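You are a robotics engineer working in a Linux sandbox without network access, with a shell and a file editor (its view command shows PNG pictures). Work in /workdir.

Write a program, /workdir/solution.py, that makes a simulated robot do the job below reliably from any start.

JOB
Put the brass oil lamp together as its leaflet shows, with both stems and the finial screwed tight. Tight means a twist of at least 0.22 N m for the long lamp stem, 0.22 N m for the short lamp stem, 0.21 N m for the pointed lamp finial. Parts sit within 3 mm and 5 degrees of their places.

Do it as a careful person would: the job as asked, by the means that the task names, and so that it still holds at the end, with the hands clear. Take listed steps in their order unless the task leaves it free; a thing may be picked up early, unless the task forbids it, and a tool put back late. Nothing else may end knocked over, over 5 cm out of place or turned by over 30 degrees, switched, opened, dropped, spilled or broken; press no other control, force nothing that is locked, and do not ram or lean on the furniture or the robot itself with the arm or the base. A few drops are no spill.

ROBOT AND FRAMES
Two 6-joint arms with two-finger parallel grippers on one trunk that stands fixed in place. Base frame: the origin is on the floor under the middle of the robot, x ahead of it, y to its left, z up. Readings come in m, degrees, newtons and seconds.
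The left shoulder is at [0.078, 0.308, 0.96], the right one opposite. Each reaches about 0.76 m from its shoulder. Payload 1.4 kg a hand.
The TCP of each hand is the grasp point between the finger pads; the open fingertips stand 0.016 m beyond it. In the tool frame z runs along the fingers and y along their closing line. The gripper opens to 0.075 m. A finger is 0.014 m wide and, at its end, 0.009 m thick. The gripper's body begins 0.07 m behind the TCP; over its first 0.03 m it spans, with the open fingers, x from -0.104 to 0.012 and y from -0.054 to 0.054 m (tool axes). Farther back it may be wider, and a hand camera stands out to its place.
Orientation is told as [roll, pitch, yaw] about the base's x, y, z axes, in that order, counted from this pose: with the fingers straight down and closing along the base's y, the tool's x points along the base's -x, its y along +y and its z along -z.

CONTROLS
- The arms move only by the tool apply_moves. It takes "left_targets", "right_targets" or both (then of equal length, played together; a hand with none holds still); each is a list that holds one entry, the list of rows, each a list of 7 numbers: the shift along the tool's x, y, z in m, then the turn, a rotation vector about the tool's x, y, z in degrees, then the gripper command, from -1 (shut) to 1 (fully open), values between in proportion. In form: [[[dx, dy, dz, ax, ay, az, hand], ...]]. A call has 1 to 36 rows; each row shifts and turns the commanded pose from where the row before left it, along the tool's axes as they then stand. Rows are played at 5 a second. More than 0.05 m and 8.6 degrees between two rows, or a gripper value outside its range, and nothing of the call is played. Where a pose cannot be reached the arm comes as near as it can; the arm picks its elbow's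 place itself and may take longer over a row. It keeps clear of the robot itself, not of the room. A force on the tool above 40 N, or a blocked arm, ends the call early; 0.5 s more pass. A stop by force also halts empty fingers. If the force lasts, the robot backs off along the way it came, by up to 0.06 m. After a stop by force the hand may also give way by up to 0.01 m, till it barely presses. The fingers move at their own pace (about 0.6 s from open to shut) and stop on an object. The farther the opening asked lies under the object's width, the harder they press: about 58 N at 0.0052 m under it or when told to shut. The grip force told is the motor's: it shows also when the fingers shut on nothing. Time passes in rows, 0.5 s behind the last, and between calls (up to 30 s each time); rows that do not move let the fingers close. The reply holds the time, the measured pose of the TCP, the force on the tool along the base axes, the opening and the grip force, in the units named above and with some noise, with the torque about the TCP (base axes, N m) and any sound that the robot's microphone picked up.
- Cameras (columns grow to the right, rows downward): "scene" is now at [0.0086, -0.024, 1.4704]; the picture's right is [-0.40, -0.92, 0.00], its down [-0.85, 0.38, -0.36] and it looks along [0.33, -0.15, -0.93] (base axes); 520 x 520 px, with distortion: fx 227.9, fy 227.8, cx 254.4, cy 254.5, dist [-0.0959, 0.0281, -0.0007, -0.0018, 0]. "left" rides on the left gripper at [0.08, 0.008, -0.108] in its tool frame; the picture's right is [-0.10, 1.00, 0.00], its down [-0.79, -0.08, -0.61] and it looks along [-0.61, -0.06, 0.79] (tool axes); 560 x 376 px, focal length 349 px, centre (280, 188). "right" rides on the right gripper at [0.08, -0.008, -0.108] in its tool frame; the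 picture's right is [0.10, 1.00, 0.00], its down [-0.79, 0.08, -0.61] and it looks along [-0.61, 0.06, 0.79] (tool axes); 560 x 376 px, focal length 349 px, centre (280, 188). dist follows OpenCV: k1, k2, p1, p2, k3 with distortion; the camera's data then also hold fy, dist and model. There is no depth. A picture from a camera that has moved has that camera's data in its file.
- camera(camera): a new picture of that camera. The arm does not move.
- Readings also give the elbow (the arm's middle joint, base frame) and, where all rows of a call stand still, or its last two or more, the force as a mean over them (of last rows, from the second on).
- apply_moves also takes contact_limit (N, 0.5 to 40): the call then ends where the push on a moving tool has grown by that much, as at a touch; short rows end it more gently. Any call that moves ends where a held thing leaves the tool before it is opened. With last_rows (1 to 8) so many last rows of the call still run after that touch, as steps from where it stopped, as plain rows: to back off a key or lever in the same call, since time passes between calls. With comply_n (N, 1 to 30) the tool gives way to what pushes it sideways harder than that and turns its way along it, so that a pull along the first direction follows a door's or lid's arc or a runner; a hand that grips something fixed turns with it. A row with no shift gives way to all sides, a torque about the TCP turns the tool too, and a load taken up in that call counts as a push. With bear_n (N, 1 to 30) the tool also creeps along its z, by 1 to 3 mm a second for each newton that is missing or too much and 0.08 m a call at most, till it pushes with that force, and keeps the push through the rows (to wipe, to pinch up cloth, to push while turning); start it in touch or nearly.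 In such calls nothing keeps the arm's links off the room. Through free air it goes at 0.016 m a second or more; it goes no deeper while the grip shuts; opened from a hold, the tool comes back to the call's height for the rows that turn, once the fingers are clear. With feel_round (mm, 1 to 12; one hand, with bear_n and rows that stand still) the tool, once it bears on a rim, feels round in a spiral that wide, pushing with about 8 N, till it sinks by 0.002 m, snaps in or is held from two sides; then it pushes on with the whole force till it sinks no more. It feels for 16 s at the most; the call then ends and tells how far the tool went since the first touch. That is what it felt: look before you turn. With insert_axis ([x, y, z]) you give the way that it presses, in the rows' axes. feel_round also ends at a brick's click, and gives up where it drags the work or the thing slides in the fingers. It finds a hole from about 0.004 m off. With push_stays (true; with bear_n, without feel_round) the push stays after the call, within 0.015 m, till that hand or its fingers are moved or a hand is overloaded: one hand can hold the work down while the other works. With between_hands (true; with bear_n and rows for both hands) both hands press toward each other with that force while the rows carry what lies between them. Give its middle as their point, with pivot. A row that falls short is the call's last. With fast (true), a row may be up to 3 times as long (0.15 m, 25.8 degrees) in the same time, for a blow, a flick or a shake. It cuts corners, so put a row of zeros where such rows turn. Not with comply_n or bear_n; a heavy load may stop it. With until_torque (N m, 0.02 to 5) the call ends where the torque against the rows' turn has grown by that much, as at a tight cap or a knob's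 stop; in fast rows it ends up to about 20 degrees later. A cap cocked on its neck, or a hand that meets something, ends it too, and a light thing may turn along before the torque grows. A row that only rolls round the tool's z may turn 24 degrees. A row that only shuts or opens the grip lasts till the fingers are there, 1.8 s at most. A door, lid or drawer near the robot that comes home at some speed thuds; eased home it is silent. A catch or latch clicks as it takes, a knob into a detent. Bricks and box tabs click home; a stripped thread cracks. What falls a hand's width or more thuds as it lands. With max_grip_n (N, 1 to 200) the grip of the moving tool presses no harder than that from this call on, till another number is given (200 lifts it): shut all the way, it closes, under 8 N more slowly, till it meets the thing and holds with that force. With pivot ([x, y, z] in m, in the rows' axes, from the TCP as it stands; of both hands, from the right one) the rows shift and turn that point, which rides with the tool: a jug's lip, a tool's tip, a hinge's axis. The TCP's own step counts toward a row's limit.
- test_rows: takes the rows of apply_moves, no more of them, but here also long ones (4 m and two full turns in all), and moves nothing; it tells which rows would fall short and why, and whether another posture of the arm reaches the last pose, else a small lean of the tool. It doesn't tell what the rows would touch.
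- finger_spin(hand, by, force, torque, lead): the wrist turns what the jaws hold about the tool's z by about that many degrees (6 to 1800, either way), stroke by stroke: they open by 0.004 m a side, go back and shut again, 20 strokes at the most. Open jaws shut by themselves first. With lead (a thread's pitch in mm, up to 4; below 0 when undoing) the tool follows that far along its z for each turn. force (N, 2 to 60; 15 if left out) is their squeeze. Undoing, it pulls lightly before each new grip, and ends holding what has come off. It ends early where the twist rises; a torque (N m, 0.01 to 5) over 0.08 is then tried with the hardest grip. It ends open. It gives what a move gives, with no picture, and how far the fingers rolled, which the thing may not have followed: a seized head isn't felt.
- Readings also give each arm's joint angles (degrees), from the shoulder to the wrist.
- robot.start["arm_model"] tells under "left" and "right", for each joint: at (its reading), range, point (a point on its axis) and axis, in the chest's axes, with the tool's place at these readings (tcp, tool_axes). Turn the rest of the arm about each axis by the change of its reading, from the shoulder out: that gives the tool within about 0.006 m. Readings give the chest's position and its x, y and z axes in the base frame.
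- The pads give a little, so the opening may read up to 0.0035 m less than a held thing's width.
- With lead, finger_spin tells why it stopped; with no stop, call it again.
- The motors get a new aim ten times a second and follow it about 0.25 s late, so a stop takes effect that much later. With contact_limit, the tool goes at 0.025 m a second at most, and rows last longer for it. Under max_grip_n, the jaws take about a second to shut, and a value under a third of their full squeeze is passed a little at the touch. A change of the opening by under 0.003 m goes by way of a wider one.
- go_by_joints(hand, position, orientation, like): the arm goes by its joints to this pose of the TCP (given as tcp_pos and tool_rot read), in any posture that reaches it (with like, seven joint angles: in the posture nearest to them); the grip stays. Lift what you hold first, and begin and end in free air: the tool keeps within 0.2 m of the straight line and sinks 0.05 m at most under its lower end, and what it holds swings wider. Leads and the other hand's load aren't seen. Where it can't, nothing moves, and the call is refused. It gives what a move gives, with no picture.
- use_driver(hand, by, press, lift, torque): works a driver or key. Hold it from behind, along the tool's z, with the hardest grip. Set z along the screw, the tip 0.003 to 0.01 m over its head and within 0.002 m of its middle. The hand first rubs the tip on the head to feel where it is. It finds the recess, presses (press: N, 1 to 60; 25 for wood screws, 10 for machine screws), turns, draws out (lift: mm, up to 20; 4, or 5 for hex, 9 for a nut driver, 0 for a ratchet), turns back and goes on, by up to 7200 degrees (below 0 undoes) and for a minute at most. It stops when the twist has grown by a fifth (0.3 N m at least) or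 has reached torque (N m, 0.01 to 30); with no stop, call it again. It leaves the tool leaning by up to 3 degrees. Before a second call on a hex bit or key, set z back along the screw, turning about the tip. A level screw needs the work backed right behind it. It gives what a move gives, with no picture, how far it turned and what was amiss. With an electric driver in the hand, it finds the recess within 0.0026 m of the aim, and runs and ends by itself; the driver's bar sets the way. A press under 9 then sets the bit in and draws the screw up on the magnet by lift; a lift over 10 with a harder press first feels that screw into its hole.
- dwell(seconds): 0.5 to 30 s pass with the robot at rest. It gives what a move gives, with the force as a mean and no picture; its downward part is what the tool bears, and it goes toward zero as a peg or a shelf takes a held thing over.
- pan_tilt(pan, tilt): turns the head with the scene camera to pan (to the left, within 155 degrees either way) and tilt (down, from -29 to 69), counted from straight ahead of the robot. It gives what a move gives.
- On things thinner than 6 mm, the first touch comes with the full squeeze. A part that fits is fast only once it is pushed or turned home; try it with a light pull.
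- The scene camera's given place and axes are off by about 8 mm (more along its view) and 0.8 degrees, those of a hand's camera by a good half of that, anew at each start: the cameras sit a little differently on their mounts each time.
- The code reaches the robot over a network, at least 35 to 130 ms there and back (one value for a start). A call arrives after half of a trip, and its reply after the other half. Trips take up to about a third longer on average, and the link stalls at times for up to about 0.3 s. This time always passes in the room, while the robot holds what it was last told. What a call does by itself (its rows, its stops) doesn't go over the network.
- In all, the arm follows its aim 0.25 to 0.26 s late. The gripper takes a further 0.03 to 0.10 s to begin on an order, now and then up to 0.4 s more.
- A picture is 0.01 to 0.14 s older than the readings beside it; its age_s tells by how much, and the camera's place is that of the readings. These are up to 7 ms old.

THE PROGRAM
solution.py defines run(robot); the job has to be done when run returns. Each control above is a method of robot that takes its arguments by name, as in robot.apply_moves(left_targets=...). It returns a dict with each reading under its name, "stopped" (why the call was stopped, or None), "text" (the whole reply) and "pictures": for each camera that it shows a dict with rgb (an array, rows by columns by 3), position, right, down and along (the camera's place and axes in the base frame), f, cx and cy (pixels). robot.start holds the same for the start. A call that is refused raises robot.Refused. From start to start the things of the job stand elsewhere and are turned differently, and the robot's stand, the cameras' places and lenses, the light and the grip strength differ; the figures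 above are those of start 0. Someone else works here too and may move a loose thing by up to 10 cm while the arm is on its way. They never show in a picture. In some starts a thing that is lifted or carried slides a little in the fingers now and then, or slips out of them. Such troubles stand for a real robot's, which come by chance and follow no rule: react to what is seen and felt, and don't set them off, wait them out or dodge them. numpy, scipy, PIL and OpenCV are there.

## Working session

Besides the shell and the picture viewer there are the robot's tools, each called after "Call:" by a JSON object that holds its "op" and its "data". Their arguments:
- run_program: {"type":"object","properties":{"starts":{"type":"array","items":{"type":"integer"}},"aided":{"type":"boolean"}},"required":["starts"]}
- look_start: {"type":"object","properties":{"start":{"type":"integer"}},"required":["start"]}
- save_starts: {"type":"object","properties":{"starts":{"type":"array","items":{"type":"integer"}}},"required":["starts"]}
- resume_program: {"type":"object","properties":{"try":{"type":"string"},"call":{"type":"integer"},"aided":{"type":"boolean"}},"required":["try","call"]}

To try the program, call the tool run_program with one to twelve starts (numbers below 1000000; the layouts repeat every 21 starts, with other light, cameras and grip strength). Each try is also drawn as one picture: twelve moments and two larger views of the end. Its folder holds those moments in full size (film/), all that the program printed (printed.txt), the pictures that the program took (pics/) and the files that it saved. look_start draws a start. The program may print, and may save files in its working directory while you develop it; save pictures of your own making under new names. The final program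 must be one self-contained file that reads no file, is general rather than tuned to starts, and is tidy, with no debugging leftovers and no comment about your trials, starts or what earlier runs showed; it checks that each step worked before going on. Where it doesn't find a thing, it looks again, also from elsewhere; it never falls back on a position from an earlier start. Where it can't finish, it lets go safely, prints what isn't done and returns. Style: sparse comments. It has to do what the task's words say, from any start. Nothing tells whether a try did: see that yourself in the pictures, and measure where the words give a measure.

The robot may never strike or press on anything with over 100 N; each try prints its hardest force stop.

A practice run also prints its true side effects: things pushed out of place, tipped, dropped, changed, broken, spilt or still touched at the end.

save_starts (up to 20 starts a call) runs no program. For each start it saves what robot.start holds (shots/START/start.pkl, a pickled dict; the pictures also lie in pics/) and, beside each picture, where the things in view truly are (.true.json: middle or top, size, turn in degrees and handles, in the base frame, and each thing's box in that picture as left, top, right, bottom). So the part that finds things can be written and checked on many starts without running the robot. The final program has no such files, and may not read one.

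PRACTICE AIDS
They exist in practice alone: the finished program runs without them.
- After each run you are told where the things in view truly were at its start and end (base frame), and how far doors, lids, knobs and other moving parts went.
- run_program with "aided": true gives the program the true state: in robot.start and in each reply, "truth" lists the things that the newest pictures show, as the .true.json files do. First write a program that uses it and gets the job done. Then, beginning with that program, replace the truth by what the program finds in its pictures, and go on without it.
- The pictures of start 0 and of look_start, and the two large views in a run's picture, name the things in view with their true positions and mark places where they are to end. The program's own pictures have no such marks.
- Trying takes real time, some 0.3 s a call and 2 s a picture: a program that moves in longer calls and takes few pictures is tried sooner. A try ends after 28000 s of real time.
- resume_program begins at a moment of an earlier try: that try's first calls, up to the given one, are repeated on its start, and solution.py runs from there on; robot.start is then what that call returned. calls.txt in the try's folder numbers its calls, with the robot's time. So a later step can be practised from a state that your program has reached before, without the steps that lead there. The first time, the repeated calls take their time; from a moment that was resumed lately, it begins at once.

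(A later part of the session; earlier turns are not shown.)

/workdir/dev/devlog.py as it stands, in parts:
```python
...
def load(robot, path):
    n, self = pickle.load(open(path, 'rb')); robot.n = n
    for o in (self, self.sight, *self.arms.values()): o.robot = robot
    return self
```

```bash
cd /workdir/dev && cat finder.py shapes.py motion.py
```

```text
from track import *


class Sight:
    """Finds the parts in pictures and keeps the estimate in line with what the cameras show."""

    def __init__(self, robot, estimate, arms):
        self.robot, self.estimate, self.arms = robot, estimate, arms
        self.parts = [Part(estimate, shape) for shape in LEAFLET_ORDER]
        self.head = Frame(estimate)
        self.head.attach(None, np.zeros(3), np.eye(3), [0.006, 0.006, 0.01], 0.8)
        self.top = Frame(estimate)
        self.on_table = self.on_bare = self.off_leaflet = self.sides = self.walls = None
        self.toppled = False

    @property
    def table(self):
        return self.top.origin[2] + self.estimate.x[self.top.slot[2]]

    def take(self, name):
        picture = self.robot.camera(camera=name)['pictures'][name]
        return self.prepare(View(picture), name)

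    def prepare(self, view, name):
        """Puts the view at its estimated pose and marks what the arms hide."""
        if name in self.arms:
            self.arms[name].note_view(view)
            view.camera = self.arms[name].camera
        else:
            self.head.origin, self.head.axes = view.eye, view.R
            view.camera = self.head
        view.eye, view.R, _ = view.camera.state()
        for arm in self.arms.values():
            if arm.name == name:
                for finger in arm.fingers():
                    px = view.project(np.vstack([finger, 2 * finger[5] - finger[4], 1.5 * finger[0] - finger[1] / 2]))
                    cv2.fillPoly(view.hidden, [np.round(px).astype(np.int32)], 1)
                p, R = arm.pose()
                cv2.fillPoly(view.hidden, [np.round(view.project(p + RAIL @ R.T)).astype(np.int32)], 2)
                view.hidden[:] = cv2.dilate(view.hidden, np.ones((7, 7), np.uint8))
        for arm in self.arms.values():
            if arm.name != name:
                centres, radii = arm.balls(arm.joints, arm.opening)
                depths = (centres - view.eye) @ view.R[:, 2]
                for px, radius, depth in zip(view.project(centres), radii, depths):
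                    if depth > 0.05 and view.inside(px, -200):
                        cv2.circle(view.hidden, (int(px[0]), int(px[1])), int(view.f * (radius + 0.006) / depth), 2, -1)
        return view

    def outlines(self, view, parts):
        """For each part in view: its outline's pixels and normals, and how they move with the estimate."""
        view.eye, view.R, moves = view.camera.state()
        arm = view.camera.parent
        if arm:
            p, R = arm.pose()
            view.jaws = p, R[:, 1], arm.opening / 2
        bodies = {part: part.body() for part in parts}
        cover = view.mask(bodies.values())
        found = {}
        for part in parts:
            pts, px, normals = view.outline(bodies[part], cover)
            if len(pts) >= 6:
                found[part] = px, normals, view.slopes(pts, px, normals) @ (part.state()[2] - moves)
        return found

    def spread(self, J):
        return np.sqrt(np.max(np.sum((J @ self.estimate.P) * J, axis=1)))

    def fit(self, view, parts):
        """Fits the estimate to the parts' edges; returns each part's share of fitting edge, and the information."""
        estimate = self.estimate
        prior, info = estimate.x.copy(), np.linalg.inv(estimate.P)
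        found = self.outlines(view, parts)
        if not found:
            return {}, info
        spread = {part: self.spread(J) for part, (_, _, J) in found.items()}
        if min(spread.values()) > 6:
            px, normals, J = (np.vstack(column) for column in zip(*found.values()))
            shift = view.best_shift(px, normals, min(3 * np.median(list(spread.values())), 75))
            estimate.step(prior, info, J, -normals @ shift, np.full(len(J), 2 / len(J)), 100)
            found = self.outlines(view, parts)
        if max(spread.values()) > 2.5 and found:
            rows = []
            for part, (px, normals, J) in found.items():
                reach = np.clip(3 * spread.get(part, 0), 2, 18 if min(spread.values()) > 6 else 40)
                rows.append((J, -normals @ view.best_shift(px, normals, reach), np.full(len(J), min(0.05, 2 / len(J)))))
            estimate.step(prior, info, *(np.concatenate(column) for column in zip(*rows)), 3)
        support, H = {}, info
        for reach in (8, 6, 4, 3, 2.5) if max(spread.values()) > 2.5 else (5, 3, 2.5):
            rows, support = [], {}
            for part, (px, normals, J) in self.outlines(view, parts).items():
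                offset, ok = view.edges(px, normals, reach)
                weight = min(1, 30 / len(px)) * (4.5 / reach) ** 2
                rows.append((J[ok], -offset[ok], np.full(ok.sum(), weight)))
                support[part] = np.mean(ok * np.exp(-(offset / 1.4) ** 2)), len(px)
            if rows:
                H = estimate.step(prior, info, *(np.concatenate(column) for column in zip(*rows)), reach / 4)
        return support, H

    def match(self, view, fresh=()):
        """Updates the estimate from a view, and forgets loose parts that are not in their places.

        Returns each part's share of fitting edge, or None if a held part does not fit.
        """
        estimate, arm = self.estimate, view.camera.parent
        x, P, parts = estimate.x, estimate.P, [part for part in self.parts if part.found]
        while True:
            for shaken in (False, True) if arm else (False,):
                estimate.x, estimate.P = x.copy(), P.copy()
                if shaken:
                    estimate.loosen(arm.play, np.radians([0.2, 0.2, 0.3, 0.7, 0.7, 0.7]))
                support, H = self.fit(view, parts)
                view.support = support  #dev
                totals = {}
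                for part, (share, n) in support.items():
                    totals[part.whole] = totals.get(part.whole, 0) + np.array([share * n, n])
                lack = {part: (0.55 if part in fresh else 0.4) - good / n for part, (good, n) in totals.items()}
                missed = [part for part in sorted(lack, key=lack.get) if lack[part] > 0]
                if not missed:
                    if shaken: say('      shaken')  #dev
                    P = np.linalg.inv(H)
                    estimate.P = (P + P.T) / 2
                    view.eye, view.R, _ = view.camera.state()
                    return {part: share for part, (share, n) in support.items() if n >= 16}
            estimate.x, estimate.P, worst = x, P, missed[-1]
            say('      miss', [(p.shape.name, totals[p], p in fresh) for p in missed])  #dev
            if arm and arm.held in missed:
                return None
            if (worst in fresh or totals[worst][1] >= 20) and worst.parent is self.top:
                worst.known = False
            parts = [part for part in parts if part.whole is not worst]

    def look(self, name):
        """Takes a picture; returns for each part in it the share of its outline that is where it should be."""
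        view, arm, fresh = self.take(name), self.arms.get(name), []
        e0, R0 = view.eye, view.R  #dev
        if arm and not arm.camera_fitted:
            arm.camera_fitted = self.fit_fingers(view)
        seen = self.match(view)
        if arm and arm.held and (seen or {}).get(arm.held, 0) < 0.5:
            seen = self.reseat(view, arm)
        if seen is not None and (fresh := self.search(view)):
            seen = self.match(view, fresh)
        log_look(self, view, name, e0, R0, fresh)  #dev
        return seen or {}

    def reseat(self, view, arm):
        """Finds a held part anew, which may have slid or swivelled between the fingers."""
        part, before, (p, R) = arm.held, arm.held.body(), arm.pose()
        view.eye, view.R, _ = view.camera.state()
        evidence, tries = self.evidence(view, part), []
        for swivel in np.arange(-66, 67, 6):
            T = turn(np.radians(swivel) * R[:, 1])
            body = Body(part.shape, p + T @ (before.base - p), T @ before.axis)
            gain, _, shift = view.best_cover(evidence, [body], np.array([12, 48]))
            body.base += view.R[:, :2] @ shift * ((p - view.eye) @ view.R[:, 2]) / view.f
            tries.append((gain * (1 - abs(swivel) / 600), body))
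        for body in (max(tries, key=lambda item: item[0])[1], before):
            part.put(arm, body, 0.005, 5)
            seen = self.match(view)
            say('      reseat', (body.base - before.base) * 1000, angle(body.axis, before.axis), (seen or {}).get(part))  #dev
            if seen and seen.get(part, 0) > 0.5:
                return seen
        part.put(arm, before, 0.005, 5)

    def fit_fingers(self, view):
        """Finds how a hand's camera sits on its mount, from the outline of the open fingers."""
        estimate, arm = self.estimate, view.camera.parent
        pts, normals = [], []
        for side, finger in zip((1, -1), arm.fingers()):
            px = view.project(finger)
            for k, n in enumerate((24, 16, 2, 6, 24)):
                pts += list(finger[k] + (np.arange(n)[:, None] + 1) / (n + 1) * (finger[k + 1] - finger[k]))
                normals += [side * unit(px[k + 1] - px[k])[::-1] * [1, -1]] * n
        pts, normals = np.array(pts), np.array(normals)
        prior, info, slot = estimate.x.copy(), np.linalg.inv(estimate.P), view.camera.slot
        grid = np.stack(np.meshgrid(*[np.arange(-n, n + 1, n / 10) / 1000 for n in (16, 16, 20)]), -1).reshape(-1, 3)
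        px = view.project((pts - (grid @ view.R.T)[:, None]).reshape(-1, 3)).reshape(len(grid), -1, 2)
        light = cv2.GaussianBlur(view.tone.sum(axis=2), (0, 0), 2)
        contrast = view.sample(light, px + 2 * normals) - view.sample(light, px - 2 * normals)
        estimate.x[slot[:3]] += grid[np.clip(contrast, -2, 2).sum(axis=1).argmax()]
        for reach in (8, 6, 4, 3, 2, 2):
            view.eye, view.R, moves = view.camera.state()
            px = view.project(pts)
            offset, ok = view.edges(px, normals, reach, dark=True)
            J = view.slopes(pts, px, normals) @ (arm.state()[2] - moves)
            H = estimate.step(prior, info, J[ok], -offset[ok], np.full(ok.sum(), 1.6 / reach ** 2), reach / 4)
        if np.mean(ok & (np.abs(offset) < 1)) < 0.55:
            estimate.x = prior
            return False
        estimate.P = np.linalg.inv(H)
        return True

    def stand(self, part, body, shift, view=None):
        """Takes a part to rest on the table, where a view shows it."""
        part.put(self.top, body, [shift, shift, 1e-4 if body.upright else 0.001], 0.03 if body.upright else [1, 1, 12])
        if view:
            for _, _, J in self.outlines(view, [part]).values():
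                self.estimate.P = np.linalg.inv(np.linalg.inv(self.estimate.P) + J.T @ J / len(J))

    def group(self, part, body):
        """The body together with all that is mounted on it."""
        riders = [other for other in self.parts if other.parent is part and other.known]
        return [body] + [Body(other.shape, body.at(other.origin[2] + part.shape.grip - other.shape.grip), body.axis)
                         for other in riders]

    def lay(self, view, evidence, part, axis, box):
        """The place on the table within a box of the picture where a part explains the most brass, and how much."""
        shape = part.shape
        level = shape.resting(self.table * UP, axis).at(shape.middle)[2]
        centre = box[:2] + box[2:] / 2

        def body():
            return Body(shape, view.on_level(centre, level)[0] - shape.middle * axis, axis)

        if view.rays(centre)[0, 2] > -0.05:
            return 0, None
        for reach in (box[2:] // 2 + 3, np.array([3, 3]), np.array([3, 3])):
            gain, area, shift = view.best_cover(evidence, self.group(part, body()), reach)
            centre = centre + shift
        if gain <= 0.3 * area or np.hypot(*body().base[:2]) > 1.0:
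            return 0, None
        return gain, body()

    def evidence(self, view, but=None):
        """1 for brass and -1 for anything else, 0 where a known part or an arm is."""
        cover = view.mask([part.body() for part in self.parts if part.found and part is not but])
        return (2 * view.brass - 1) * (cv2.dilate(cover, np.ones((3, 3), np.uint8)) + view.hidden == 0)

    def candidates(self, view, parts):
        """Ways to explain brass that no known part explains, the best first."""
        evidence = self.evidence(view)
        solid = cv2.morphologyEx((evidence > 0).astype(np.uint8), cv2.MORPH_OPEN, np.ones((3, 3), np.uint8))
        _, _, boxes, centres = cv2.connectedComponentsWithStats(solid)
        found = []
        for box, spot in zip(boxes[1:], view.on_level(centres, self.table + 0.02)[1:]):
            area = box[4] * (np.linalg.norm(spot - view.eye) / view.f) ** 2
            if np.hypot(*spot[:2]) > 1.1 or (self.on_table and self.on_table(spot) < -0.1):
                continue
            for part in parts:
                if area > 0.25 * part.shape.radius ** 2 + 1e-4:
                    for axis in part.shape.rests if self.toppled else [UP]:
                        gain, body = self.lay(view, evidence, part, axis, box[:4])
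                        if body and (not self.on_table or self.on_table(body.at(part.shape.middle)) > -0.012):
                            found.append((gain * (1 if body.upright else 0.9), part, body))
        return sorted(found, key=lambda item: -item[0])

    def search(self, view):
        """Looks in a view for the parts whose places are not known; returns those that it found."""
        fresh = []
        while lost := [part for part in self.parts if not part.known]:
            found = self.candidates(view, lost)
            if not found:
                break
            _, part, body = found[0]
            self.stand(part, body, 0.1, view)
            fresh.append(part)
        return fresh

    def first_sight(self, view):
        """Finds the table's height and extent and the parts on it, in a view from the head."""
        foot, dish = self.parts[:2]
        tries = []
        for height in np.arange(0.6, 0.91, 0.025):
            self.top.attach(None, height * UP, np.eye(3), [1e-5, 1e-5, 0.03], 0.001)
            foot.known = dish.known = False
            total = []
            for part in (dish, foot):
                for gain, _, body in self.candidates(view, [part])[:1]:
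                    self.stand(part, body, 0.01)
                    total.append((gain, body.base))
            if len(total) == 2:
                tries.append((total[0][0] + total[1][0], height, total[0][1], total[1][1]))
        foot.known = dish.known = False
        if not tries:
            return False
        _, height, a, b = max(tries, key=lambda item: item[0])
        self.top.attach(None, height * UP, np.eye(3), [1e-5, 1e-5, 0.03], 0.001)
        prior, fits = self.estimate.x.copy(), []
        for spots in ((a, b), (b, a)):
            for part, spot in zip((foot, dish), spots):
                self.stand(part, Body(part.shape, spot), 0.1, view)
            fits.append((sum(share for share, _ in self.fit(view, [foot, dish])[0].values()), spots))
            self.estimate.x = prior.copy()
        for part, spot in zip((foot, dish), max(fits, key=lambda item: item[0])[1]):
            self.stand(part, Body(part.shape, spot), 0.1, view)
        if len(self.match(view)) < 2:
            foot.known = dish.known = False
            return False
        self.map_table(view)
        self.match(view, self.search(view))
        return True

    def map_table(self, view):
        """Maps the table top by the colour round the parts, and the pale leaflet that stands on it."""
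        view.eye, view.R, _ = view.camera.state()
        ground = Plan.points(self.table)
        px = view.project(ground.reshape(-1, 3)).reshape(*ground.shape[:2], 2)
        colour = np.log(view.sample(cv2.GaussianBlur(view.rgb, (0, 0), 1.2), px) + 4)
        gap = np.min([part.body().gap(ground) for part in self.parts if part.known], axis=0)
        near = (gap > 0.015) & (gap < 0.04)
        green = colour[..., 1] - colour[..., 0]
        green -= np.percentile(green[near], 75)
        shown = view.inside(px, 2) & (ground[..., 0] > 0.15) & (view.sample(view.hidden, px) == 0)
        bare = Plan.patch((green > -0.04) & shown, near)
        top, sides = Plan.rectangle(bare | (gap < 0.01))
        sides = sides[np.argsort(np.ptp(ground[top] @ sides.T, axis=0))]
        self.sides = sides * np.sign(sides @ self.parts[0].body().base)[:, None]
        self.walls = (ground[top] @ self.sides.T).max(axis=0) + [0, 0.2]
        pale = shown & (green < -0.05) & (green > -0.2) & (view.sample(view.brass, px) < 0.3)
        pale &= (Plan(top).depth > 0.02) & (colour.mean(axis=2) > np.median(colour[bare]) - 0.2)
        pale = Plan.patch(pale, top)
        corners, eye = np.argwhere(pale), (view.eye[:2] - Plan.CORNER) / Plan.CELL
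        leaflet = Plan.hull(np.vstack([corners, 2 * corners - eye])) if len(corners) > 100 else pale
        self.on_table, self.off_leaflet = Plan(top & ~leaflet), Plan(~leaflet)
        self.on_bare = Plan(top & ~leaflet & ~Plan.patch(top & (green < -0.5), top, 7))

    def fixed_gap(self, points):
        """Distances from the table, the leaflet, which leans back, and the walls behind the table and past its end."""
        height = points[..., 2] - self.table
        leaflet = self.off_leaflet(points - 0.3 * np.minimum(height, 0.25)[..., None] * self.sides[0])
        walls = (self.walls - points @ self.sides.T).min(axis=-1)
        return np.minimum.reduce([height, np.maximum(leaflet, height - 0.3), walls])


class Plan:
    """An area seen from above; called with points, it tells how far inside they lie."""

    CELL, CORNER, SIZE = 0.005, np.array([-0.3, -1.0]), np.array([290, 400])

    def __init__(self, area):
        self.depth = (ndimage.distance_transform_edt(area) - ndimage.distance_transform_edt(~area)) * self.CELL

    @classmethod
    def points(cls, z):
        xy = np.moveaxis(np.indices(cls.SIZE), 0, -1) * cls.CELL + cls.CORNER
        return np.dstack([xy, np.full(cls.SIZE, z)])

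    @classmethod
    def hull(cls, cells):
        corners = cv2.convexHull(cells[:, ::-1].astype(np.int32))
        return cv2.fillConvexPoly(np.zeros(cls.SIZE, np.uint8), corners, 1) > 0

    @classmethod
    def rectangle(cls, area):
        """The rectangle round an area that runs along most of its edge, and the directions of its sides."""
        edge = np.argwhere(area & ~ndimage.binary_erosion(area))
        a = np.radians(np.arange(0, 90, 0.5))
        axes = np.array([[np.cos(a), np.sin(a)], [-np.sin(a), np.cos(a)]]).transpose(2, 0, 1)
        turned = edge @ axes.transpose(0, 2, 1)
        low, high = turned.min(axis=1, keepdims=True), turned.max(axis=1, keepdims=True)
        k = np.exp(-np.minimum(turned - low, high - turned).min(axis=2) / 2).sum(axis=1).argmax()
        return cls.hull(np.where([[0, 0], [0, 1], [1, 1], [1, 0]], high[k], low[k]) @ axes[k]), np.c_[axes[k], [0, 0]]

    @staticmethod
    def patch(area, where, width=3):
        """The connected piece of an area, without its thin bits, that has most in common with another."""
        labels = ndimage.label(ndimage.binary_opening(area, np.ones((width, width))))[0]
        return labels == 1 + np.bincount(labels[where], minlength=2)[1:].argmax()

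    def __call__(self, points):
        cell = np.clip(np.round((points[..., :2] - self.CORNER) / self.CELL).astype(int), 0, self.SIZE - 1)
        return self.depth[cell[..., 0], cell[..., 1]]
from vision import *

FOOT = Shape('lamp foot', [(65.7, 0), (65.7, 6.9), (63.3, 9.5), (57, 10), (56.5, 15), (53.8, 17.4), (39.2, 23.3),
                           (26.6, 29.5), (20.9, 35.9), (17, 41), (21.5, 41.4), (21.5, 45.5), (3.9, 45.5), (3.9, 84),
                           (2.4, 86)], seat=46, grip=46, width=43)
DRIP = Shape('drip dish', [(45.8, 0), (56.8, 3.8), (68, 9.7), (68, 11.9), (66, 11.9), (46, 3), (15.3, 3), (15.3, 26.8),
                           (13.7, 28)], seat=28, grip=23, width=30, ledge=(55, 7))
LONG = Shape('long stem', [(17.2, 0), (17.2, 12.5), (11.8, 16.3), (13.5, 34), (15.2, 38.7), (13.4, 43.3), (12, 64.2),
                           (17, 70.3), (17, 77.8), (3.9, 77.8), (3.9, 118.3), (2.6, 120)],
             seat=78, grip=73, width=34, tight=0.22, lean=35)
BEAD = Shape('bead', [(17, 0), (23.5, 5.4), (25.3, 9), (25.3, 19.8), (22.5, 23.6), (15.4, 30)],
             seat=30, grip=21, width=50)
SHORT = Shape('short stem', [(17.3, 0), (17.3, 12.4), (11.8, 16.3), (13.5, 21.7), (15.3, 25.8), (13.5, 30),
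                             (12.1, 38.2), (16.9, 44), (16.9, 51.7), (3.9, 51.7), (3.9, 92.1), (2.4, 94)],
              seat=52, grip=47, width=34, tight=0.22, lean=45)
OIL = Shape('oil dish', [(31.4, 0), (38.3, 6.7), (45.3, 14.2), (45.3, 17.1), (42.5, 17.1), (29, 3), (15.2, 3),
                         (15.2, 28.6), (14.4, 30)], seat=30, grip=26, width=30, spouts=55.5, ledge=(33, 7))
FINIAL = Shape('finial', [(16.2, 0), (16.2, 11.9), (8.1, 18.5), (12.9, 26), (14.7, 30.6), (13.6, 34.8), (5.3, 50.7),
                          (1, 64)], seat=64, grip=20, width=31, tight=0.21, droop=4.5)
LEAFLET_ORDER = [FOOT, DRIP, LONG, BEAD, SHORT, OIL, FINIAL]
from shapes import *

TOOL_DOWN = np.diag([-1.0, 1.0, -1.0])
TOOL_AHEAD = np.array([[0.0, 0, 1], [0, 1, 0], [-1, 0, 0]])
WRIST = np.array([-0.044, 0.0, -0.1663])
UPPER_ARM, FOREARM, WRIST_LINK, SHOULDER_OUT, FOREARM_BEND = 0.264, 0.2522, 0.074, 0.02, 76.24
FULL_OPENING = 0.075


def attitude(yaw, lean, roll=0.0):
    """Tool axes with the fingers leaning from straight down toward the heading yaw."""
    angles = np.stack(np.broadcast_arrays(-np.asarray(roll), -np.asarray(lean), yaw), axis=-1)
    R = Rotation.from_euler('zyz', angles.reshape(-1, 3), degrees=True).as_matrix()
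    return R.reshape(*angles.shape, 3) @ TOOL_DOWN


def between(start, end, step=0.025, turn_step=7.5):
    """Poses on the straight way from one pose to another, the first left out."""
    (p0, R0), (p1, R1) = start, end
    w = rotvec(R1 @ R0.T)
    n = int(max(np.linalg.norm(p1 - p0) / step, np.degrees(np.linalg.norm(w)) / turn_step)) + 1
    s = np.arange(1, n + 1)[:, None] / n
    return p0 + s * (p1 - p0), turn(s * w) @ R0


def dot(a, b):
    return np.sum(a * b, axis=-1)


class Chain:
    """An arm's geometry. Its joints are yaw, lift, bend, flex, swing and roll, in radians."""

    MASSES = np.triu(np.ones((6, 5)), -1) * [1.2, 1.0, 0.45, 0.4, 0.7]

    def __init__(self, model, chest):
        self.base = np.array([*model['point'][0][:2], 0.0]) + chest
        side = np.sign(model['axis'][0][2])
        limits = np.array(model['range'], float)[[0, 1, 3, 4, 5, 6]].T
        limits = (limits - [0, 0, 90 - FOREARM_BEND, FOREARM_BEND - 90, 90, 0]) * [side, 1, 1, 1, -side, side]
        self.low, self.high = np.radians(np.sort(limits, axis=0))

    def inverse(self, p, R):
        """Joints for a pose, and by how much the arm is short of it."""
        wrist = p + R @ WRIST - self.base
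        yaw = np.arctan2(wrist[..., 1], wrist[..., 0])
        out = toward(np.degrees(yaw))
        side = np.cross(UP, out)
        along = R[..., 2]
        pitch = np.arctan2(-along[..., 2], dot(along, out))
        swing = np.arcsin(np.clip(dot(along, side), -1, 1))
        roll = np.arctan2(dot(R[..., 0], side), dot(R[..., 1], side))
        far = dot(wrist, out) - SHOULDER_OUT - WRIST_LINK * np.cos(pitch)
        high = wrist[..., 2] + WRIST_LINK * np.sin(pitch)
        span = np.hypot(far, high)
        bend = np.arccos(np.clip((span ** 2 - UPPER_ARM ** 2 - FOREARM ** 2) / (2 * UPPER_ARM * FOREARM), -1, 1))
        lift = np.arctan2(far, high) - np.arctan2(FOREARM * np.sin(bend), UPPER_ARM + FOREARM * np.cos(bend))
        joints = np.stack([yaw, lift, bend, pitch + np.pi / 2 - lift - bend, swing, roll], axis=-1)
        return joints, span - UPPER_ARM - FOREARM

    def forward(self, joints):
        """The tool's pose, and each joint's place and axis."""
        yaw, lift, bend, flex, swing, roll = np.moveaxis(joints, -1, 0)[..., None]
        out = toward(np.degrees(yaw[..., 0]))
        side = np.cross(UP, out)
        upper, fore, link = (np.sin(a) * out + np.cos(a) * UP for a in (lift, lift + bend, lift + bend + flex))
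        points = self.base + np.cumsum(np.stack(
            [0 * out, SHOULDER_OUT * out, UPPER_ARM * upper, FOREARM * fore, WRIST_LINK * link, 0 * out], -2), axis=-2)
        normal = np.cross(link, side)
        z = np.cos(swing) * link + np.sin(swing) * side
        y = np.cos(roll) * np.cross(normal, z) + np.sin(roll) * normal
        R = np.stack([np.cross(y, z), y, z], axis=-1)
        return points[..., 5, :] - R @ WRIST, R, points, np.stack([0 * out + UP, side, side, side, normal, z], -2)

    def loads(self, joints, payload):
        """The torque of gravity about each joint."""
        p, R, points, axes = self.forward(joints)
        centres = np.concatenate([(points[..., 1:5, :] + points[..., 2:, :]) / 2,
                                  (p + R @ [-0.03, 0, -0.09])[..., None, :]], axis=-2)
        levers = (self.MASSES @ centres + payload * p[..., None, :]
                  - (self.MASSES.sum(axis=1)[:, None] + payload) * points)
        return dot(axes, np.cross(levers, -9.81 * UP))
```

```bash
cd /workdir/dev && cat vision.py; cat f3.py; cat s1.py; cat pm.py; cat g6.py; cat ed.py
```

```text
from contextlib import suppress
from functools import cache

import cv2
import numpy as np
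from scipy import ndimage
from scipy.sparse.csgraph import dijkstra
from scipy.spatial import distance
from scipy.spatial.transform import Rotation

UP = np.array([0.0, 0.0, 1.0])
BRASS_DENSITY = 8500


def unit(v):
    v = np.asarray(v, float)
    return v / np.maximum(np.linalg.norm(v, axis=-1, keepdims=True), 1e-12)


def turn(rotvec):
    return Rotation.from_rotvec(rotvec).as_matrix()


def frame(axis, side):
    """Axes with z along axis and x toward side."""
    x = side - axis * (side @ axis)
    if np.linalg.norm(x) < 1e-6:
        x = np.cross(axis, [0.6, 0.8, 0.1])
    x = unit(x)
    return np.column_stack([x, np.cross(axis, x), axis])


def rotvec(R):
    return Rotation.from_matrix(R).as_rotvec()


def angle(a, b):
    return np.degrees(np.arccos(np.clip(unit(a) @ unit(b), -1, 1)))


def heading(v):
    return np.degrees(np.arctan2(v[1], v[0]))


def toward(degrees):
    a = np.radians(degrees)
    return np.stack([np.cos(a), np.sin(a), 0 * a], axis=-1)


class Shape:
    """A turned part, given by its outline (radius, height) in mm from the bottom up."""

    MARGIN = 90

    def __init__(self, name, outline, seat, grip, width, tight=0.0, spouts=0, ledge=(), droop=0, lean=60):
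        self.name, self.tight, self.spouts, self.lean = name, tight, spouts / 1000, lean
        self.seat, self.grip, self.width = seat / 1000, grip / 1000, width / 1000
        self.ledge = [size / 1000 for size in ledge]
        pts = np.array(outline, float) / 1000
        self.rh = np.vstack([[0, pts[0, 1]], pts, [0, pts[-1, 1]]])
        self.radius = max(pts[:, 0].max(), self.spouts)
        self.height = pts[-1, 1]
        self.middle = self.seat / 2
        (r0, h0), (r1, h1) = self.rh[:-1].T, self.rh[1:].T
        self.mass = BRASS_DENSITY * np.pi / 3 * np.sum((r0 * r0 + r0 * r1 + r1 * r1) * (h1 - h0))
        self.wobble = 0.4 * np.degrees(np.arctan2(pts[0, 0], self.middle))
        self.rests = [UP] + ([] if ledge else list(unit(toward(np.arange(0, 360, 15)) - np.radians(droop) * UP)))
        solid = self.rh * 1000
        if spouts:
            solid[solid[:, 0] == solid[:, 0].max(), 0] = spouts
        free = np.ones((int(self.height * 1000) + 2 * self.MARGIN, int(self.radius * 1000) + self.MARGIN), np.uint8)
        cv2.fillPoly(free, [np.round(solid + [0, self.MARGIN]).astype(np.int32)], 0)
        self.gaps = cv2.distanceTransform(free, cv2.DIST_L2, 5) / 1000

    def resting(self, spot, axis=UP):
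        """The part at rest with its middle over a spot on the table."""
        rise = -np.min(self.rh[:, 1] * axis[2] - self.rh[:, 0] * np.hypot(*axis[:2]))
        return Body(self, spot + rise * UP - self.middle * axis * [1, 1, 0], axis)

    def contour(self, eye, step):
        """Points and tangents where the view from eye = (distance, height) grazes the part."""
        a, b = self.rh[:-1], self.rh[1:]
        d = b - a
        across = d[:, 1] * eye[0]
        across = np.where(np.abs(across) < 1e-12, 1e-12, across)
        c = (d[:, 1] * a[:, 0] + d[:, 0] * (eye[1] - a[:, 1])) / across
        phi = np.arccos(np.clip(c, -1, 1))
        out = []
        for k in range(len(d)):
            length = np.hypot(*d[k])
            if abs(c[k]) < 1 and length > 0.8 * step:
                n = max(1, int(length / step))
                s = (np.arange(n) + 0.5) / n
                out.append(np.c_[a[k] + s[:, None] * d[k], np.full(n, phi[k]), np.tile([*d[k] / length, 0], (n, 1))])
            if k and d[k - 1, 0] * d[k, 1] - d[k - 1, 1] * d[k, 0] > 0:
                n = int(a[k, 0] * abs(phi[k] - phi[k - 1]) / step + 0.5)
                if n:
                    s = (np.arange(n) + 0.5) / n
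                    out.append(np.c_[np.tile(a[k], (n, 1)), phi[k - 1] + s * (phi[k] - phi[k - 1]),
                                     np.tile([0, 0, 1], (n, 1))])
        if not out:
            return np.zeros((0, 3)), np.zeros((0, 3))
        out = np.vstack(out)
        out = np.vstack([out, out * [1, 1, -1, 1, 1, 1]])
        r, h, phi, dr, dh, arc = out.T
        cs, sn = np.cos(phi), np.sin(phi)
        return np.c_[r * cs, r * sn, h], np.c_[dr * cs - arc * sn, dr * sn + arc * cs, dh]


class Body:
    """A shape at a place: base is the middle of its underside."""

    def __init__(self, shape, base, axis=UP):
        self.shape, self.base, self.axis = shape, np.array(base, float), unit(axis)

    @property
    def upright(self):
        return self.axis[2] > 0.9

    @property
    def axes(self):
        """The axes in which headings round the part count; for a lying one, heading 0 is downward."""
        return frame(self.axis, toward(0) if self.upright else -UP)

    def at(self, height):
        return self.base + self.axis * height

    def skin(self):
        """Points all over the part's surface."""
        rh = self.shape.rh
        way = np.r_[0, np.cumsum(np.linalg.norm(np.diff(rh, axis=0), axis=1))]
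        s = np.arange(0, way[-1], 0.012)
        rings = np.r_[np.c_[np.interp(s, way, rh[:, 0]), np.interp(s, way, rh[:, 1])],
                      [[self.shape.radius, rh[rh[:, 0].argmax(), 1]], rh[1], rh[-1]]]
        local = np.vstack([r * toward(np.linspace(0, 360, int(r * 450) + 1, endpoint=False)) + h * UP for r, h in rings])
        return self.base + local @ self.axes.T

    def gap(self, points):
        """Distances of points from the part."""
        d = points - self.base
        h = d @ self.axis
        row, column = h * 1000 + Shape.MARGIN, np.sqrt(np.maximum(np.sum(d * d, axis=-1) - h * h, 0)) * 1000
        i, j = (np.clip(k, 0, n - 1) for k, n in zip((row, column), self.shape.gaps.shape))
        return self.shape.gaps[(i + 0.5).astype(int), (j + 0.5).astype(int)] + np.hypot(row - i, column - j) / 1000


class View:
    """A picture with its camera's pose and a map of how brassy each pixel is."""

    RING = np.c_[np.cos(np.arange(40) * np.pi / 20), np.sin(np.arange(40) * np.pi / 20)]

    def __init__(self, pic):
        self.rgb = pic['rgb'].astype(np.float32)
        self.h, self.w = self.rgb.shape[:2]
        self.eye = np.array(pic['position'], float)
        self.R = Rotation.from_matrix(np.array([pic['right'], pic['down'], pic['along']]).T).as_matrix()
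        self.f = float(pic['f'])
        self.K = np.array([[self.f, 0, pic['cx'] - 0.5], [0, pic.get('fy', self.f), pic['cy'] - 0.5], [0, 0, 1]])
        self.dist = np.array(pic['dist'], float) if 'dist' in pic else None
        red, green, blue = cv2.split(cv2.GaussianBlur(self.rgb, (0, 0), 0.6))
        ratio = np.log((np.minimum(red, green) + 4) / (blue + 4))
        self.brass = np.clip((ratio - np.percentile(ratio, 35) - 0.15) / 0.5, 0, 1).astype(np.float32)
        self.tone = np.sqrt(cv2.GaussianBlur(self.rgb, (0, 0), 0.5) + 20)
        self.hidden = np.zeros((self.h, self.w), np.uint8)
        self.jaws = None

    def project(self, points):
        c = (np.atleast_2d(points) - self.eye) @ self.R
        xy = c[:, :2] / np.maximum(c[:, 2:], 0.01)
        if self.dist is not None:
            k1, k2, p1, p2, k3 = self.dist
            x, y = xy.T
            r2 = x * x + y * y
            g = 1 + r2 * (k1 + r2 * (k2 + r2 * k3))
            xy = np.c_[x * g + 2 * p1 * x * y + p2 * (r2 + 2 * x * x), y * g + p1 * (r2 + 2 * y * y) + 2 * p2 * x * y]
        return xy * np.diag(self.K)[:2] + self.K[:2, 2]

    def rays(self, pixels):
        xy = cv2.undistortPoints(np.array(pixels, float).reshape(-1, 1, 2), self.K, self.dist).reshape(-1, 2)
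        return unit(np.c_[xy, np.ones(len(xy))] @ self.R.T)

    def on_level(self, pixels, z):
        rays = self.rays(pixels)
        return self.eye + rays * (z - self.eye[2]) / np.minimum(rays[:, 2:], -1e-3)

    def inside(self, pixels, margin=0):
        u, v = pixels[..., 0], pixels[..., 1]
        return (u >= margin) & (v >= margin) & (u <= self.w - 1 - margin) & (v <= self.h - 1 - margin)

    def sample(self, image, pixels):
        pixels = pixels.astype(np.float32)
        return cv2.remap(image, pixels[..., 0], pixels[..., 1], cv2.INTER_LINEAR, borderMode=cv2.BORDER_REPLICATE)

    def mask(self, bodies):
        image = np.zeros((self.h, self.w), np.uint8)
        for body in bodies:
            rh = body.shape.rh[1:-1]
            ring = self.RING @ frame(body.axis, self.eye - body.base)[:, :2].T
            pts = (body.base + rh[:, None, 1:] * body.axis + rh[:, None, :1] * ring).reshape(-1, 3)
            ahead = (pts - self.eye) @ self.R[:, 2] > 0.02
            px = np.round(np.clip(self.project(pts), -3000, 3000) * 16).astype(np.int32)
            for k in range(len(rh) - 1):
                pair = slice(k * len(ring), (k + 2) * len(ring))
                if ahead[pair].any():
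                    cv2.fillConvexPoly(image, cv2.convexHull(px[pair][ahead[pair]]), 1, cv2.LINE_8, 4)
        return image

    def best_cover(self, evidence, bodies, reach):
        """The most evidence that the bodies cover when shifted in the picture, their area, and that shift."""
        mask = self.mask(bodies)
        x, y, w, h = cv2.boundingRect(mask)
        if not w:
            return 0, 0, np.zeros(2)
        padded = cv2.copyMakeBorder(evidence, *[int(reach[1])] * 2, *[int(reach[0])] * 2, cv2.BORDER_CONSTANT)
        template = cv2.GaussianBlur(mask.astype(np.float32), (0, 0), 0.9)[y:y + h, x:x + w]
        template = np.clip((template - 0.6) / 0.35, 0, 1)
        gains = cv2.matchTemplate(padded[y:y + h + 2 * reach[1], x:x + w + 2 * reach[0]], template, cv2.TM_CCORR)
        _, gain, _, spot = cv2.minMaxLoc(gains + np.sum(template * (1 - template)))
        return gain, template.sum(), spot - reach

    def spout_turn(self, body, axes):
        """Five times the angle at which the dish's first spout points."""
        a = np.arange(120) * np.pi / 60
        ring = np.c_[np.cos(a), np.sin(a)] @ axes[:, :2].T * (body.shape.spouts - 0.005)
        px = self.project(body.at(0.0165) + ring)
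        brass = self.sample(self.brass, px[None])[0] * self.inside(px)
        return np.angle(np.sum((brass - np.convolve(np.tile(brass, 3), np.ones(24) / 24, 'same')[120:240])
                               * np.exp(5j * a)))

    def outline(self, body, cover, step=2.5):
        """Points of the body's silhouette that border on no modelled brass, with pixels and outward normals."""
        axes = frame(body.axis, self.eye - body.base)
        eye = (self.eye - body.base) @ axes
        depth = np.linalg.norm(self.eye - body.at(body.shape.middle))
        pts, tangents = body.shape.contour((eye[0], eye[2]), step * depth / self.f)
        if body.shape.spouts and len(pts):
            spout = np.cos(5 * np.arctan2(pts[:, 1], pts[:, 0]) - self.spout_turn(body, axes)) > 0.1
            keep = ~spout | (np.hypot(pts[:, 0], pts[:, 1]) < 0.033)
            pts, tangents = pts[keep], tangents[keep]
        if not len(pts):
            return pts, np.zeros((0, 2)), np.zeros((0, 2))
        pts, tangents = body.base + pts @ axes.T, tangents @ axes.T
        px = self.project(pts)
        along = unit(self.project(pts + 1e-4 * tangents) - px)
        normals = np.c_[along[:, 1], -along[:, 0]]
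        probes = np.round(px[:, None] + np.array([-2.0, 2.0])[None, :, None] * normals[:, None]).astype(int)
        ok = self.inside(px, 4) & ((pts - self.eye) @ self.R[:, 2] > 0.03)
        probes[~ok] = 0
        filled = cover[probes[..., 1], probes[..., 0]]
        normals[filled[:, 1] > 0] *= -1
        ok &= filled[:, 0] != filled[:, 1]
        hidden = self.hidden[probes[..., 1], probes[..., 0]]
        ok &= (hidden < 2).all(axis=1)
        if self.jaws is not None:
            middle, across, half = self.jaws
            ok &= (hidden < 1).all(axis=1) | (np.abs((pts - middle) @ across) < half - 0.002)
        return pts[ok], px[ok], normals[ok]

    def edges(self, px, normals, reach, dark=False):
        """Offsets along the normals to the nearest border of brass or of a dark thing, and whether there is one."""
        s = np.arange(-reach - 2.5, reach + 2.6, 0.5)
        line = px[:, None] + s[None, :, None] * normals[:, None]
        side = np.c_[normals[:, 1], -normals[:, 0]][:, None] * 0.8
        tone = sum(self.sample(self.tone, line + k * side) for k in (-1, 0, 1)) / 3
        change = tone[:, 5:-3] - tone[:, 3:-5]
        if dark:
            slope = change.sum(axis=2)
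            score = (slope * (slope > 0.6))[:, 1:-1]
        else:
            slope = np.linalg.norm(change, axis=2)
            brass = self.sample(self.brass, line)
            drop = brass[:, :-10] - brass[:, 10:]
            score = np.sqrt(slope[:, 1:-1]) * drop * (drop > 0.25) * (1 - brass[:, 10:])
        s = s[5:-5]
        score *= (slope[:, 1:-1] >= slope[:, :-2]) & (slope[:, 1:-1] >= slope[:, 2:]) & self.inside(line[:, 5:-5], 2)
        score /= 1 + (s / reach) ** 2
        best = score.argmax(axis=1)
        rows = np.arange(len(px))
        left, mid, right = (slope[rows, best + k] for k in range(3))
        shift = 0.25 * (left - right) / np.minimum(left - 2 * mid + right, -1e-6)
        return s[best] + np.clip(shift, -0.25, 0.25) + (0 if dark else 0.3), score[rows, best] > 0.1

    def slopes(self, pts, px, normals):
        """How far each point moves along its normal, in pixels, for a twist about the origin."""
        ray = self.rays(px)
        m = unit(np.cross(ray, self.rays(px + np.c_[normals[:, 1], -normals[:, 0]])))
        m /= (np.sum(m * self.rays(px + normals), axis=1) * np.linalg.norm(pts - self.eye, axis=1))[:, None]
        return np.c_[m, np.cross(pts, m)]

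    def best_shift(self, px, normals, reach):
        """The shift in the picture that lays an outline best round brass."""
        step = max(1.5, reach / 14)
        grid = np.arange(-reach, reach + 0.1, step / 1.5)
        shifts = np.stack(np.meshgrid(grid, grid), axis=-1).reshape(-1, 1, 2)
        some = slice(None, None, len(px) // 200 + 1)
        brass = cv2.GaussianBlur(self.brass, (0, 0), step / 2)
        within, beyond = (self.sample(brass, px[some] + k * step * normals[some] + shifts) for k in (-1, 1))
        score = np.mean(within * (1 - beyond), axis=1) - 0.05 * np.sum(shifts[:, 0] ** 2, axis=1) / reach ** 2
        return shifts[score.argmax(), 0]
from f2 import *
for s in (15,14):
  J=make(s);part=J.parts[1];arm=J.arms['right']
  for p in J.parts: print(p.shape.name,p.body().base*1000)
  body,(radius,height)=part.body(),part.shape.ledge;inward=heading(arm.chain.base-body.base);R=attitude(inward+180+YAWS,LEANS)
  others=[o.body() for o in J.parts if o is not part]
  for by in (0,20,-20,40,-40):
    way=toward(inward+by);p=body.at(height)+radius*way-R@FINGERTIP
    j,sl=arm.solve(p+0.004*UP,R);g=J.room.gaps(arm,j,0,part,load=False,without=[part])
    print(by,'start: n ok',((sl>1.5)&(g>0.003)).sum(),'reach',(sl>1.5).sum(),[ (l,round(J.ease(arm,part,p,R,[sh+0.004*UP for sh in (0,l*way,0.03*UP)],0,without=[part]).max(),2),round(min(o.gap(Body(part.shape,body.base+l*way).skin()).min() for o in others),3),round(J.access(part,Body(part.shape,body.base+l*way),without=[part]),2)) for l in (0.045,0.06,0.08)])
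import sys,glob,re,pickle,numpy as np
for d in sorted(sum((glob.glob(f'/workdir/runs/{a}*') for a in sys.argv[1:]),[])):
    L=open(d+'/log.txt').read().split('\n');out=[];taps=0
    for l in L:
        if l.startswith('CHECKPOINT'): out.append('\n  '+l.split()[1][:4]+'@'+l.split()[2])
        elif l.startswith('pick'): out.append('pick('+re.sub(r'np.int64|[(),]','',l[5:])+')')
        elif l.startswith(('TROUBLE','EXC','NOWAY')): out.append('!!'+l[:150])
        elif l.startswith(('put down','tow','screw')): out.append(re.sub(r'np.\w+64|\s+',' ',l)[:44] if l.startswith('screw') else l[:3].upper())
        elif 'TRUE MOVE' in l: out.append('<'+l.strip()[:90]+'>')
        elif l.startswith('   TAP'): taps+=1
        elif l.startswith('   IN?'): out.append('in%d'%taps);taps=0
        elif 'TWIST' in l: t=eval(l[l.index('['):l.index(']')+1]);out.append('tw%.2f/%d'%(np.mean(t[-2:]),len(t)))
        elif 'reseat' in l: out.append('R')
        elif 'shaken' in l: out.append('s')
        elif l.startswith('      miss'): out.append('m')
        elif l.startswith('   seat'): out.append('seat'+l.split()[1])
    print(d.split('/')[-1],' '.join(out))
import sys,types,pickle,os
def post(run,name='exc'):
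    os.chdir('/tmp');m=sys.modules['sol']=types.ModuleType('sol');exec(open('/workdir/solution.py').read(),m.__dict__)
    m.say=lambda *a:print(*a)
    n,J=pickle.load(open(f'/workdir/runs/{run}/{name}.pkl','rb'));return m,J
from pm import *
import numpy as np
run=sys.argv[1];m,J=post(run,sys.argv[2]);S=J.sight;arm=J.arms[sys.argv[4] if len(sys.argv)>4 else 'right']
calls=pickle.load(open(f'/workdir/runs/{run}/calls.pkl','rb'))
print('offsets',np.degrees(arm.estimate.x[arm.offsets]),'table',S.table)
h=arm.name
for n in map(int,sys.argv[3].split(',')):
    k,kw,r,t=calls[n-1]
    if k!='apply_moves': continue
    arm.note(r);p,R=arm.pose();c,rad=arm.balls(arm.joints,arm.opening);low=c[:,2]<1.0;k=np.where(low,c[:,0]-rad,9)[:-4].argmin()
    rows=np.array(kw[h+'_targets'][0])
    print(n,'read',r[h+'_tcp_pos'],r[h+'_tool_rot'],'true',p*1000,'lean %.1f'%m.angle(R[:,2],-m.UP),'J',np.degrees(arm.joints),'F',r[h+'_force'],'sum',rows[:,:3].sum(0)*1000,rows[:,3:6].sum(0),'cam z %.1f'%((c[-11,2]-S.table)*1000),'minx',k,c[k]*1000,rad[k])
def edit(name, *pairs):
    s=open(name).read()
    for a,b in pairs:
        if isinstance(a,tuple):
            i=s.index(a[0]); j=s.index(a[1],i) if a[1] else len(s); s=s[:i]+b+s[j:]
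        else:
            assert a in s, (name,a); s=s.replace(a,b)
    open(name,'w').write(s)
```

```bash
cd /workdir/dev && cat f1.py; echo ------; cat f2.py; echo -----; cat g5.py; echo ----; cat g2.py; ls /workdir/shots | head -30; nproc; ls /workdir/runs | tail -12
```

```text
from u1 import *
from hands import *
class Fake:
    def __init__(s,st): s.start=st
def world(s):
    st=pickle.load(open(f'/workdir/shots/{s}/start.pkl','rb'));E=Estimate();arms={h:Arm(Fake(st),h,E) for h in ('left','right')}
    S=Sight(None,E,arms);S.top.attach(None,0.73*UP,np.eye(3),1e-4,0.001);T=truth(s)
    for k,p in enumerate(S.parts):
        if k in T: S.stand(p,Body(p.shape,T[k]),0.001)
    S.off_leaflet=Plan(np.ones(Plan.SIZE,bool));S.off_leaflet.depth[:]=1;S.sides=np.eye(3)[:2];S.walls=np.array([2,2])
    return arms,S,Room(S),T
if __name__=='__main__':
  for s in range(21):
    arms,S,room,T=world(s);out=[]
    leans=np.arange(20,66,5);offs=np.arange(-90,91,5)
    for k,part in enumerate(S.parts):
        if k==0: continue
        if k not in T: out.append('   ?   ');continue
        sh=part.shape;h=sum(q.shape.seat for q in S.parts[:k]);res=''
        for arm in (arms['right'],arms['left']):
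            lean,off=np.meshgrid(leans,offs,indexing='ij');op=min(0.075,sh.width+0.02)
            yaw=heading(T[k]-arm.chain.base)+off;R=attitude(yaw,lean);p=T[k]+sh.grip*UP-0.003*toward(yaw)
            js=[arm.solve(p+d,R) for d in (0,-0.04*R[...,2],-0.09*R[...,2],0.03*UP)]
            sl=np.min([a[1] for a in js],0);gp=np.min([room.gaps(arm,a[0],op,part) for a in js],0)
            pick=(sl>2)&(gp>0.005)
            yaw=heading(T[0]-arm.chain.base)+off;R=attitude(yaw,lean);p=T[0]+(h+sh.grip)*UP-0.003*toward(yaw)
            js=[arm.solve(p+d,R) for d in (0,0.052*UP,-0.04*R[...,2])];m=np.min([a[1] for a in js],0)>3
            stroke=(js[0][1]>4).sum(1).max()*5
            ok=pick.any(1)&m.any(1)
            res+=arm.name[0].upper() if ok.any() else ('p' if pick.any() else ('b' if ((sl>2)).any() and k not in(1,5) else '-'))
            res+=('%3d'%stroke if sh.tight else ('m' if m.any() else '-'))
        out.append(res)
        part.put(S.parts[0],T[0]+h*UP,UP,1e-4,0.01)
    print('%2d'%s,'foot r %.2f'%np.linalg.norm((T[0]-arms['right'].chain.base)[:2]),'drip %.3f'%np.linalg.norm((T[1]-arms['right'].chain.base)[:2]),' | '.join(out))
------
from f1 import *
import job,time
from job import *
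def make(s):
    arms,S,room,T=world(s);J=Job.__new__(Job);J.arms,J.sight,J.room,J.parts,J.foot=arms,S,room,S.parts,S.parts[0]
    S.on_table=S.on_bare=S.off_leaflet
    return J
if __name__=='__main__':
  for s in range(21):
    J=make(s);p=J.parts[1];arm=J.arms['right'];t=time.time()
    if not p.parent: print(s,'?');continue
    y,l,e=J.grasp(arm,p,p.body(),J.mounting_leans(arm,p))
    w=J.towing(arm,p) if e<0.3 else None
    print(s,'r %.3f lean %d ease %.2f'%(np.linalg.norm((p.body().base-arm.chain.base)[:2]),l,e), w and (w[2]*1000,heading(w[1][:,2])-heading(p.body().base-arm.chain.base),angle(w[1][:,2],-UP)),'%.1fs'%(time.time()-t))
-----
from pm import *
import numpy as np, cv2
run=sys.argv[1];m,J=post(run,sys.argv[2]);S=J.sight;arm=J.arms['right']
calls=pickle.load(open(f'/workdir/runs/{run}/calls.pkl','rb'))
t0=np.array(calls[19][3][0]['centre']);b0=J.foot.body().base;print(b0*1000,t0*1000)
for n in map(int,sys.argv[3].split(',')):
    r=calls[n-1][2]
    if 'right_tcp_pos' not in r: continue
    arm.note(r);c,rad=arm.balls(arm.joints,arm.opening);t=np.array(calls[n-1][3][0]['centre'])
    foot=m.Body(m.FOOT,b0+t-t0);g=foot.gap(c)-rad;k=g.argmin();p,R=arm.pose()
    sk=foot.skin();q=sk[np.linalg.norm(sk-c[-11],axis=1).argmin()]
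    print(n,'foot',t*1000,'gap %.1f ball %d/%d'%(g[k]*1000,k,len(g)),'cam',(c[-11]-foot.base)*1000,'near in cam',(q-c[-11])@R@arm.mount[1]*1000,'F',r['right_force'],'table gap %.1f'%((c[-11,2]-S.table)*1000))
----
from pm import *
import numpy as np, cv2
m,J=post(sys.argv[1]);S=J.sight
im=np.dstack([(S.off_leaflet.depth>0)*120,(S.on_table.depth>0)*120,(S.on_bare.depth>0)*120]).astype(np.uint8)
im=cv2.resize(im,None,fx=2,fy=2,interpolation=cv2.INTER_NEAREST)
for p in J.parts:
    for q in p.body().skin():
        c=(q[:2]-m.Plan.CORNER)/m.Plan.CELL*2; im[int(c[0]),int(c[1])]=(0,200,255)
cv2.imwrite('/tmp/plan.png',im[::-1,::-1])
0
1
10
11
12
13
14
15
16
17
18
19
2
20
3
4
5
6
7
8
9
2
022_start15
022_start4
022_start5
023_start0
024_start0
025_start3
026_start1
026_start11
026_start15
026_start18
026_start4
026_start5
```

```bash
cd /workdir/dev && python3 s1.py 026 | cut -c1-900
```

```text
026_start1 
  drip@19 pick(drip dish right 0 45) in1 seat-0.2 
  long@45 pick(long stem right 0 25) in2 screw right 35 82.7762027467892 -47.22379725 tw0.43/7 seat-0.5 
  bead@150 pick(bead right 0 30) in1 seat0.2 
  shor@176 pick(short stem right 0 25) in1 screw right 35 77.92256560965039 -42.0774343 tw0.40/6 seat-0.2 
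  oil@293 pick(oil dish right 0 25) in7 seat0.6 
  fini@331 pick(finial right 0 25) in1 screw right 45 72.62083413395612 -37.3791658 tw0.41/15 seat0.2
026_start11 
  drip@19 TOW <[30] TRUE MOVE round drip dish [0.732, -0.054, 0.744] [0.722, -0.055, 0.744] 0> pick(drip dish right 0 50) m !!TROUBLE the drip dish has been moved TOW <[54] TRUE MOVE round drip dish [0.722, -0.055, 0.744] [0.701, -0.045, 0.744] 0> pick(drip dish right 0 50) m R in16 seat-0.0 
  long@120 pick(long stem left 0 25) in5 screw left 35 26.66260748006691 -103.3373925 tw0.45/5 seat-0.8 
  bead@256 pick(bead left 0 25) in1 seat-1.0 
  shor@282 pick(short stem left 0 25) in1 screw right 40 96.83596396756411 -23.1640360 tw0.46/7 seat-1.3 
  oil@417 pick(oil dish right 0 30) in1 seat-0.4 
  fini@444 pick(finial left 30 45) !!NOWAY [70.1 32.6] 340 [[ 58.3 -11.2  99.4  78.8  -0.7   4.7] s in1 screw left 50 16.962033580404587 -93.0379664 tw0.41/12 seat-0.5
026_start15 
  drip@19 TOW <[32] TRUE MOVE lamp foot [0.554, -0.174, 0.773] [0.523, -0.182, 0.773] 0> <[32] TRUE MOVE round drip dish [0.778, -0.137, 0.744] [0.739, -0.143, 0.744] 0> m pick(drip dish right 5 55) !!TROUBLE the drip dish does not look as it should pick(drip dish right 5 55) m m !!TROUBLE the drip dish has been moved m pick(drip dish right 5 55) m m !!TROUBLE the drip dish has been moved <[61] TRUE MOVE lamp foot [0.513, -0.185, 0.773] [0.487, -0.187, 0.773] 0> m pick(drip dish right 0 55) s <[75] TRUE MOVE round drip dish [0.739, -0.142, 0.744] [0.721, -0.146, 0.749] 6> m m R m R !!TROUBLE the drip dish has slipped PUT m m R m R !!TROUBLE the drip dish has slipped PUT m m R m R !!TROUBLE the drip dish has slipped PUT m m R m R !!TROUBLE the drip dish has slipped PUT m m R m R !!TROUBLE the drip dish has slipped PUT m m R m R !!TROUBLE the drip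 dish has slipped PUT m m R m R !!TROUBLE t
  exc@94
026_start18 
  drip@19 pick(drip dish right 0 35) <[21] TRUE MOVE round drip dish [0.65, -0.126, 0.744] [0.695, -0.105, 0.744] 0> <[22] TRUE MOVE round drip dish [0.695, -0.105, 0.744] [0.702, -0.101, 0.744] 0> m m !!TROUBLE the drip dish has been moved pick(drip dish right 0 50) in1 seat-0.7 
  long@48 pick(long stem right 0 30) in1 screw right 40 105.44772118969529 -4.5522788 tw0.45/4 seat-0.4 
  bead@178 pick(bead right 0 35) in1 seat-0.1 
  shor@208 pick(short stem right -5 40) <[219] TRUE MOVE short lamp stem [0.516, 0.044, 0.777] [0.518, 0.031, 0.778] 0> m R m s R !!TROUBLE the short stem has slipped m pick(short stem right 0 70 180) !!TROUBLE the arm fell short pick(short stem right 0 70 180) !!TROUBLE the arm fell short pick(short stem right 0 70 180) PUT pick(short stem right 0 50 0) PUT !!TROUBLE stopped in row 21 (right hand): the force on the tool passed its limit at 55 N (the readings are from after the stop) (hand on the robot's bod PUT !!TROUBLE stopped in row 4 (right hand): the force on the tool passed its limit at 56 N (the readings are from after the stop) (hand on the robot's body PUT !!TROUBLE stopped in row 1 (right hand): the arm was blocked (hand on the robot's body); the commanded pose is now the measured one PUT !!TROUBLE the arm fell short PUT !!TROUBLE the arm fell short PUT !!TROUBLE the arm fell 
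  exc@308
026_start4 
  drip@19 pick(drip dish right 0 45) m !!TROUBLE the drip dish has been moved pick(drip dish right 0 50) in1 seat-0.3 
  long@55 pick(long stem right 0 25) in1 screw right 35 77.66944664617566 -52.3305533 tw0.47/6 seat-0.5 
  bead@153 pick(bead right -5 30) in2 seat-0.1 
  shor@180 pick(short stem right 0 25) in2 screw right 35 77.33228812315309 -52.6677118 tw0.39/6 seat0.1 
  oil@296 pick(oil dish right 0 25) in2 seat1.2 
  fini@323 pick(finial right 0 25) in4 screw right 35 62.38083538136193 -37.6191646 tw0.39/9 seat-0.2
026_start5 
  drip@19 pick(drip dish right 0 30) in1 seat-0.7 
  long@44 pick(long stem right 0 25) in1 screw right 35 83.03343113155138 -46.9665688 tw0.42/7 seat-0.6 
  bead@153 pick(bead right 0 25) in1 seat-0.4 
  shor@179 pick(short stem right 0 25) in1 screw right 35 78.00817563366736 -41.9918243 tw0.40/6 seat-0.6 
  oil@295 pick(oil dish right 0 25) in1 seat0.6 
  fini@321 pick(finial right 0 25) in1 screw right 40 68.258841403799 -31.741158596 tw0.39/11 !!TROUBLE the arm fell short screw right 40 73.62663275102443 -36.3733672 tw0.39/4 seat-0.2
```

```bash
cd /workdir/dev && cat > t1.py <<'E'
import pickle,glob,re,collections
seen=collections.Counter()
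for d in sorted(glob.glob('/workdir/runs/02[2-6]*')):
    try: calls=pickle.load(open(d+'/calls.pkl','rb'))
    except Exception as e: continue
    for n,c in enumerate(calls):
        r=c[2];t=r.get('text','')
        if 'out of reach' in t or r.get('stopped'):
            head=t.split('time_s')[0][:520]
            key=re.sub(r'[\d.]+','#',head)
            seen[key]+=1
            if seen[key]==1: print(d[-11:],n+1,repr(head),'\n')
E
python3 t1.py | cut -c1-600
```

```text
/022_start1 40 '' 
```

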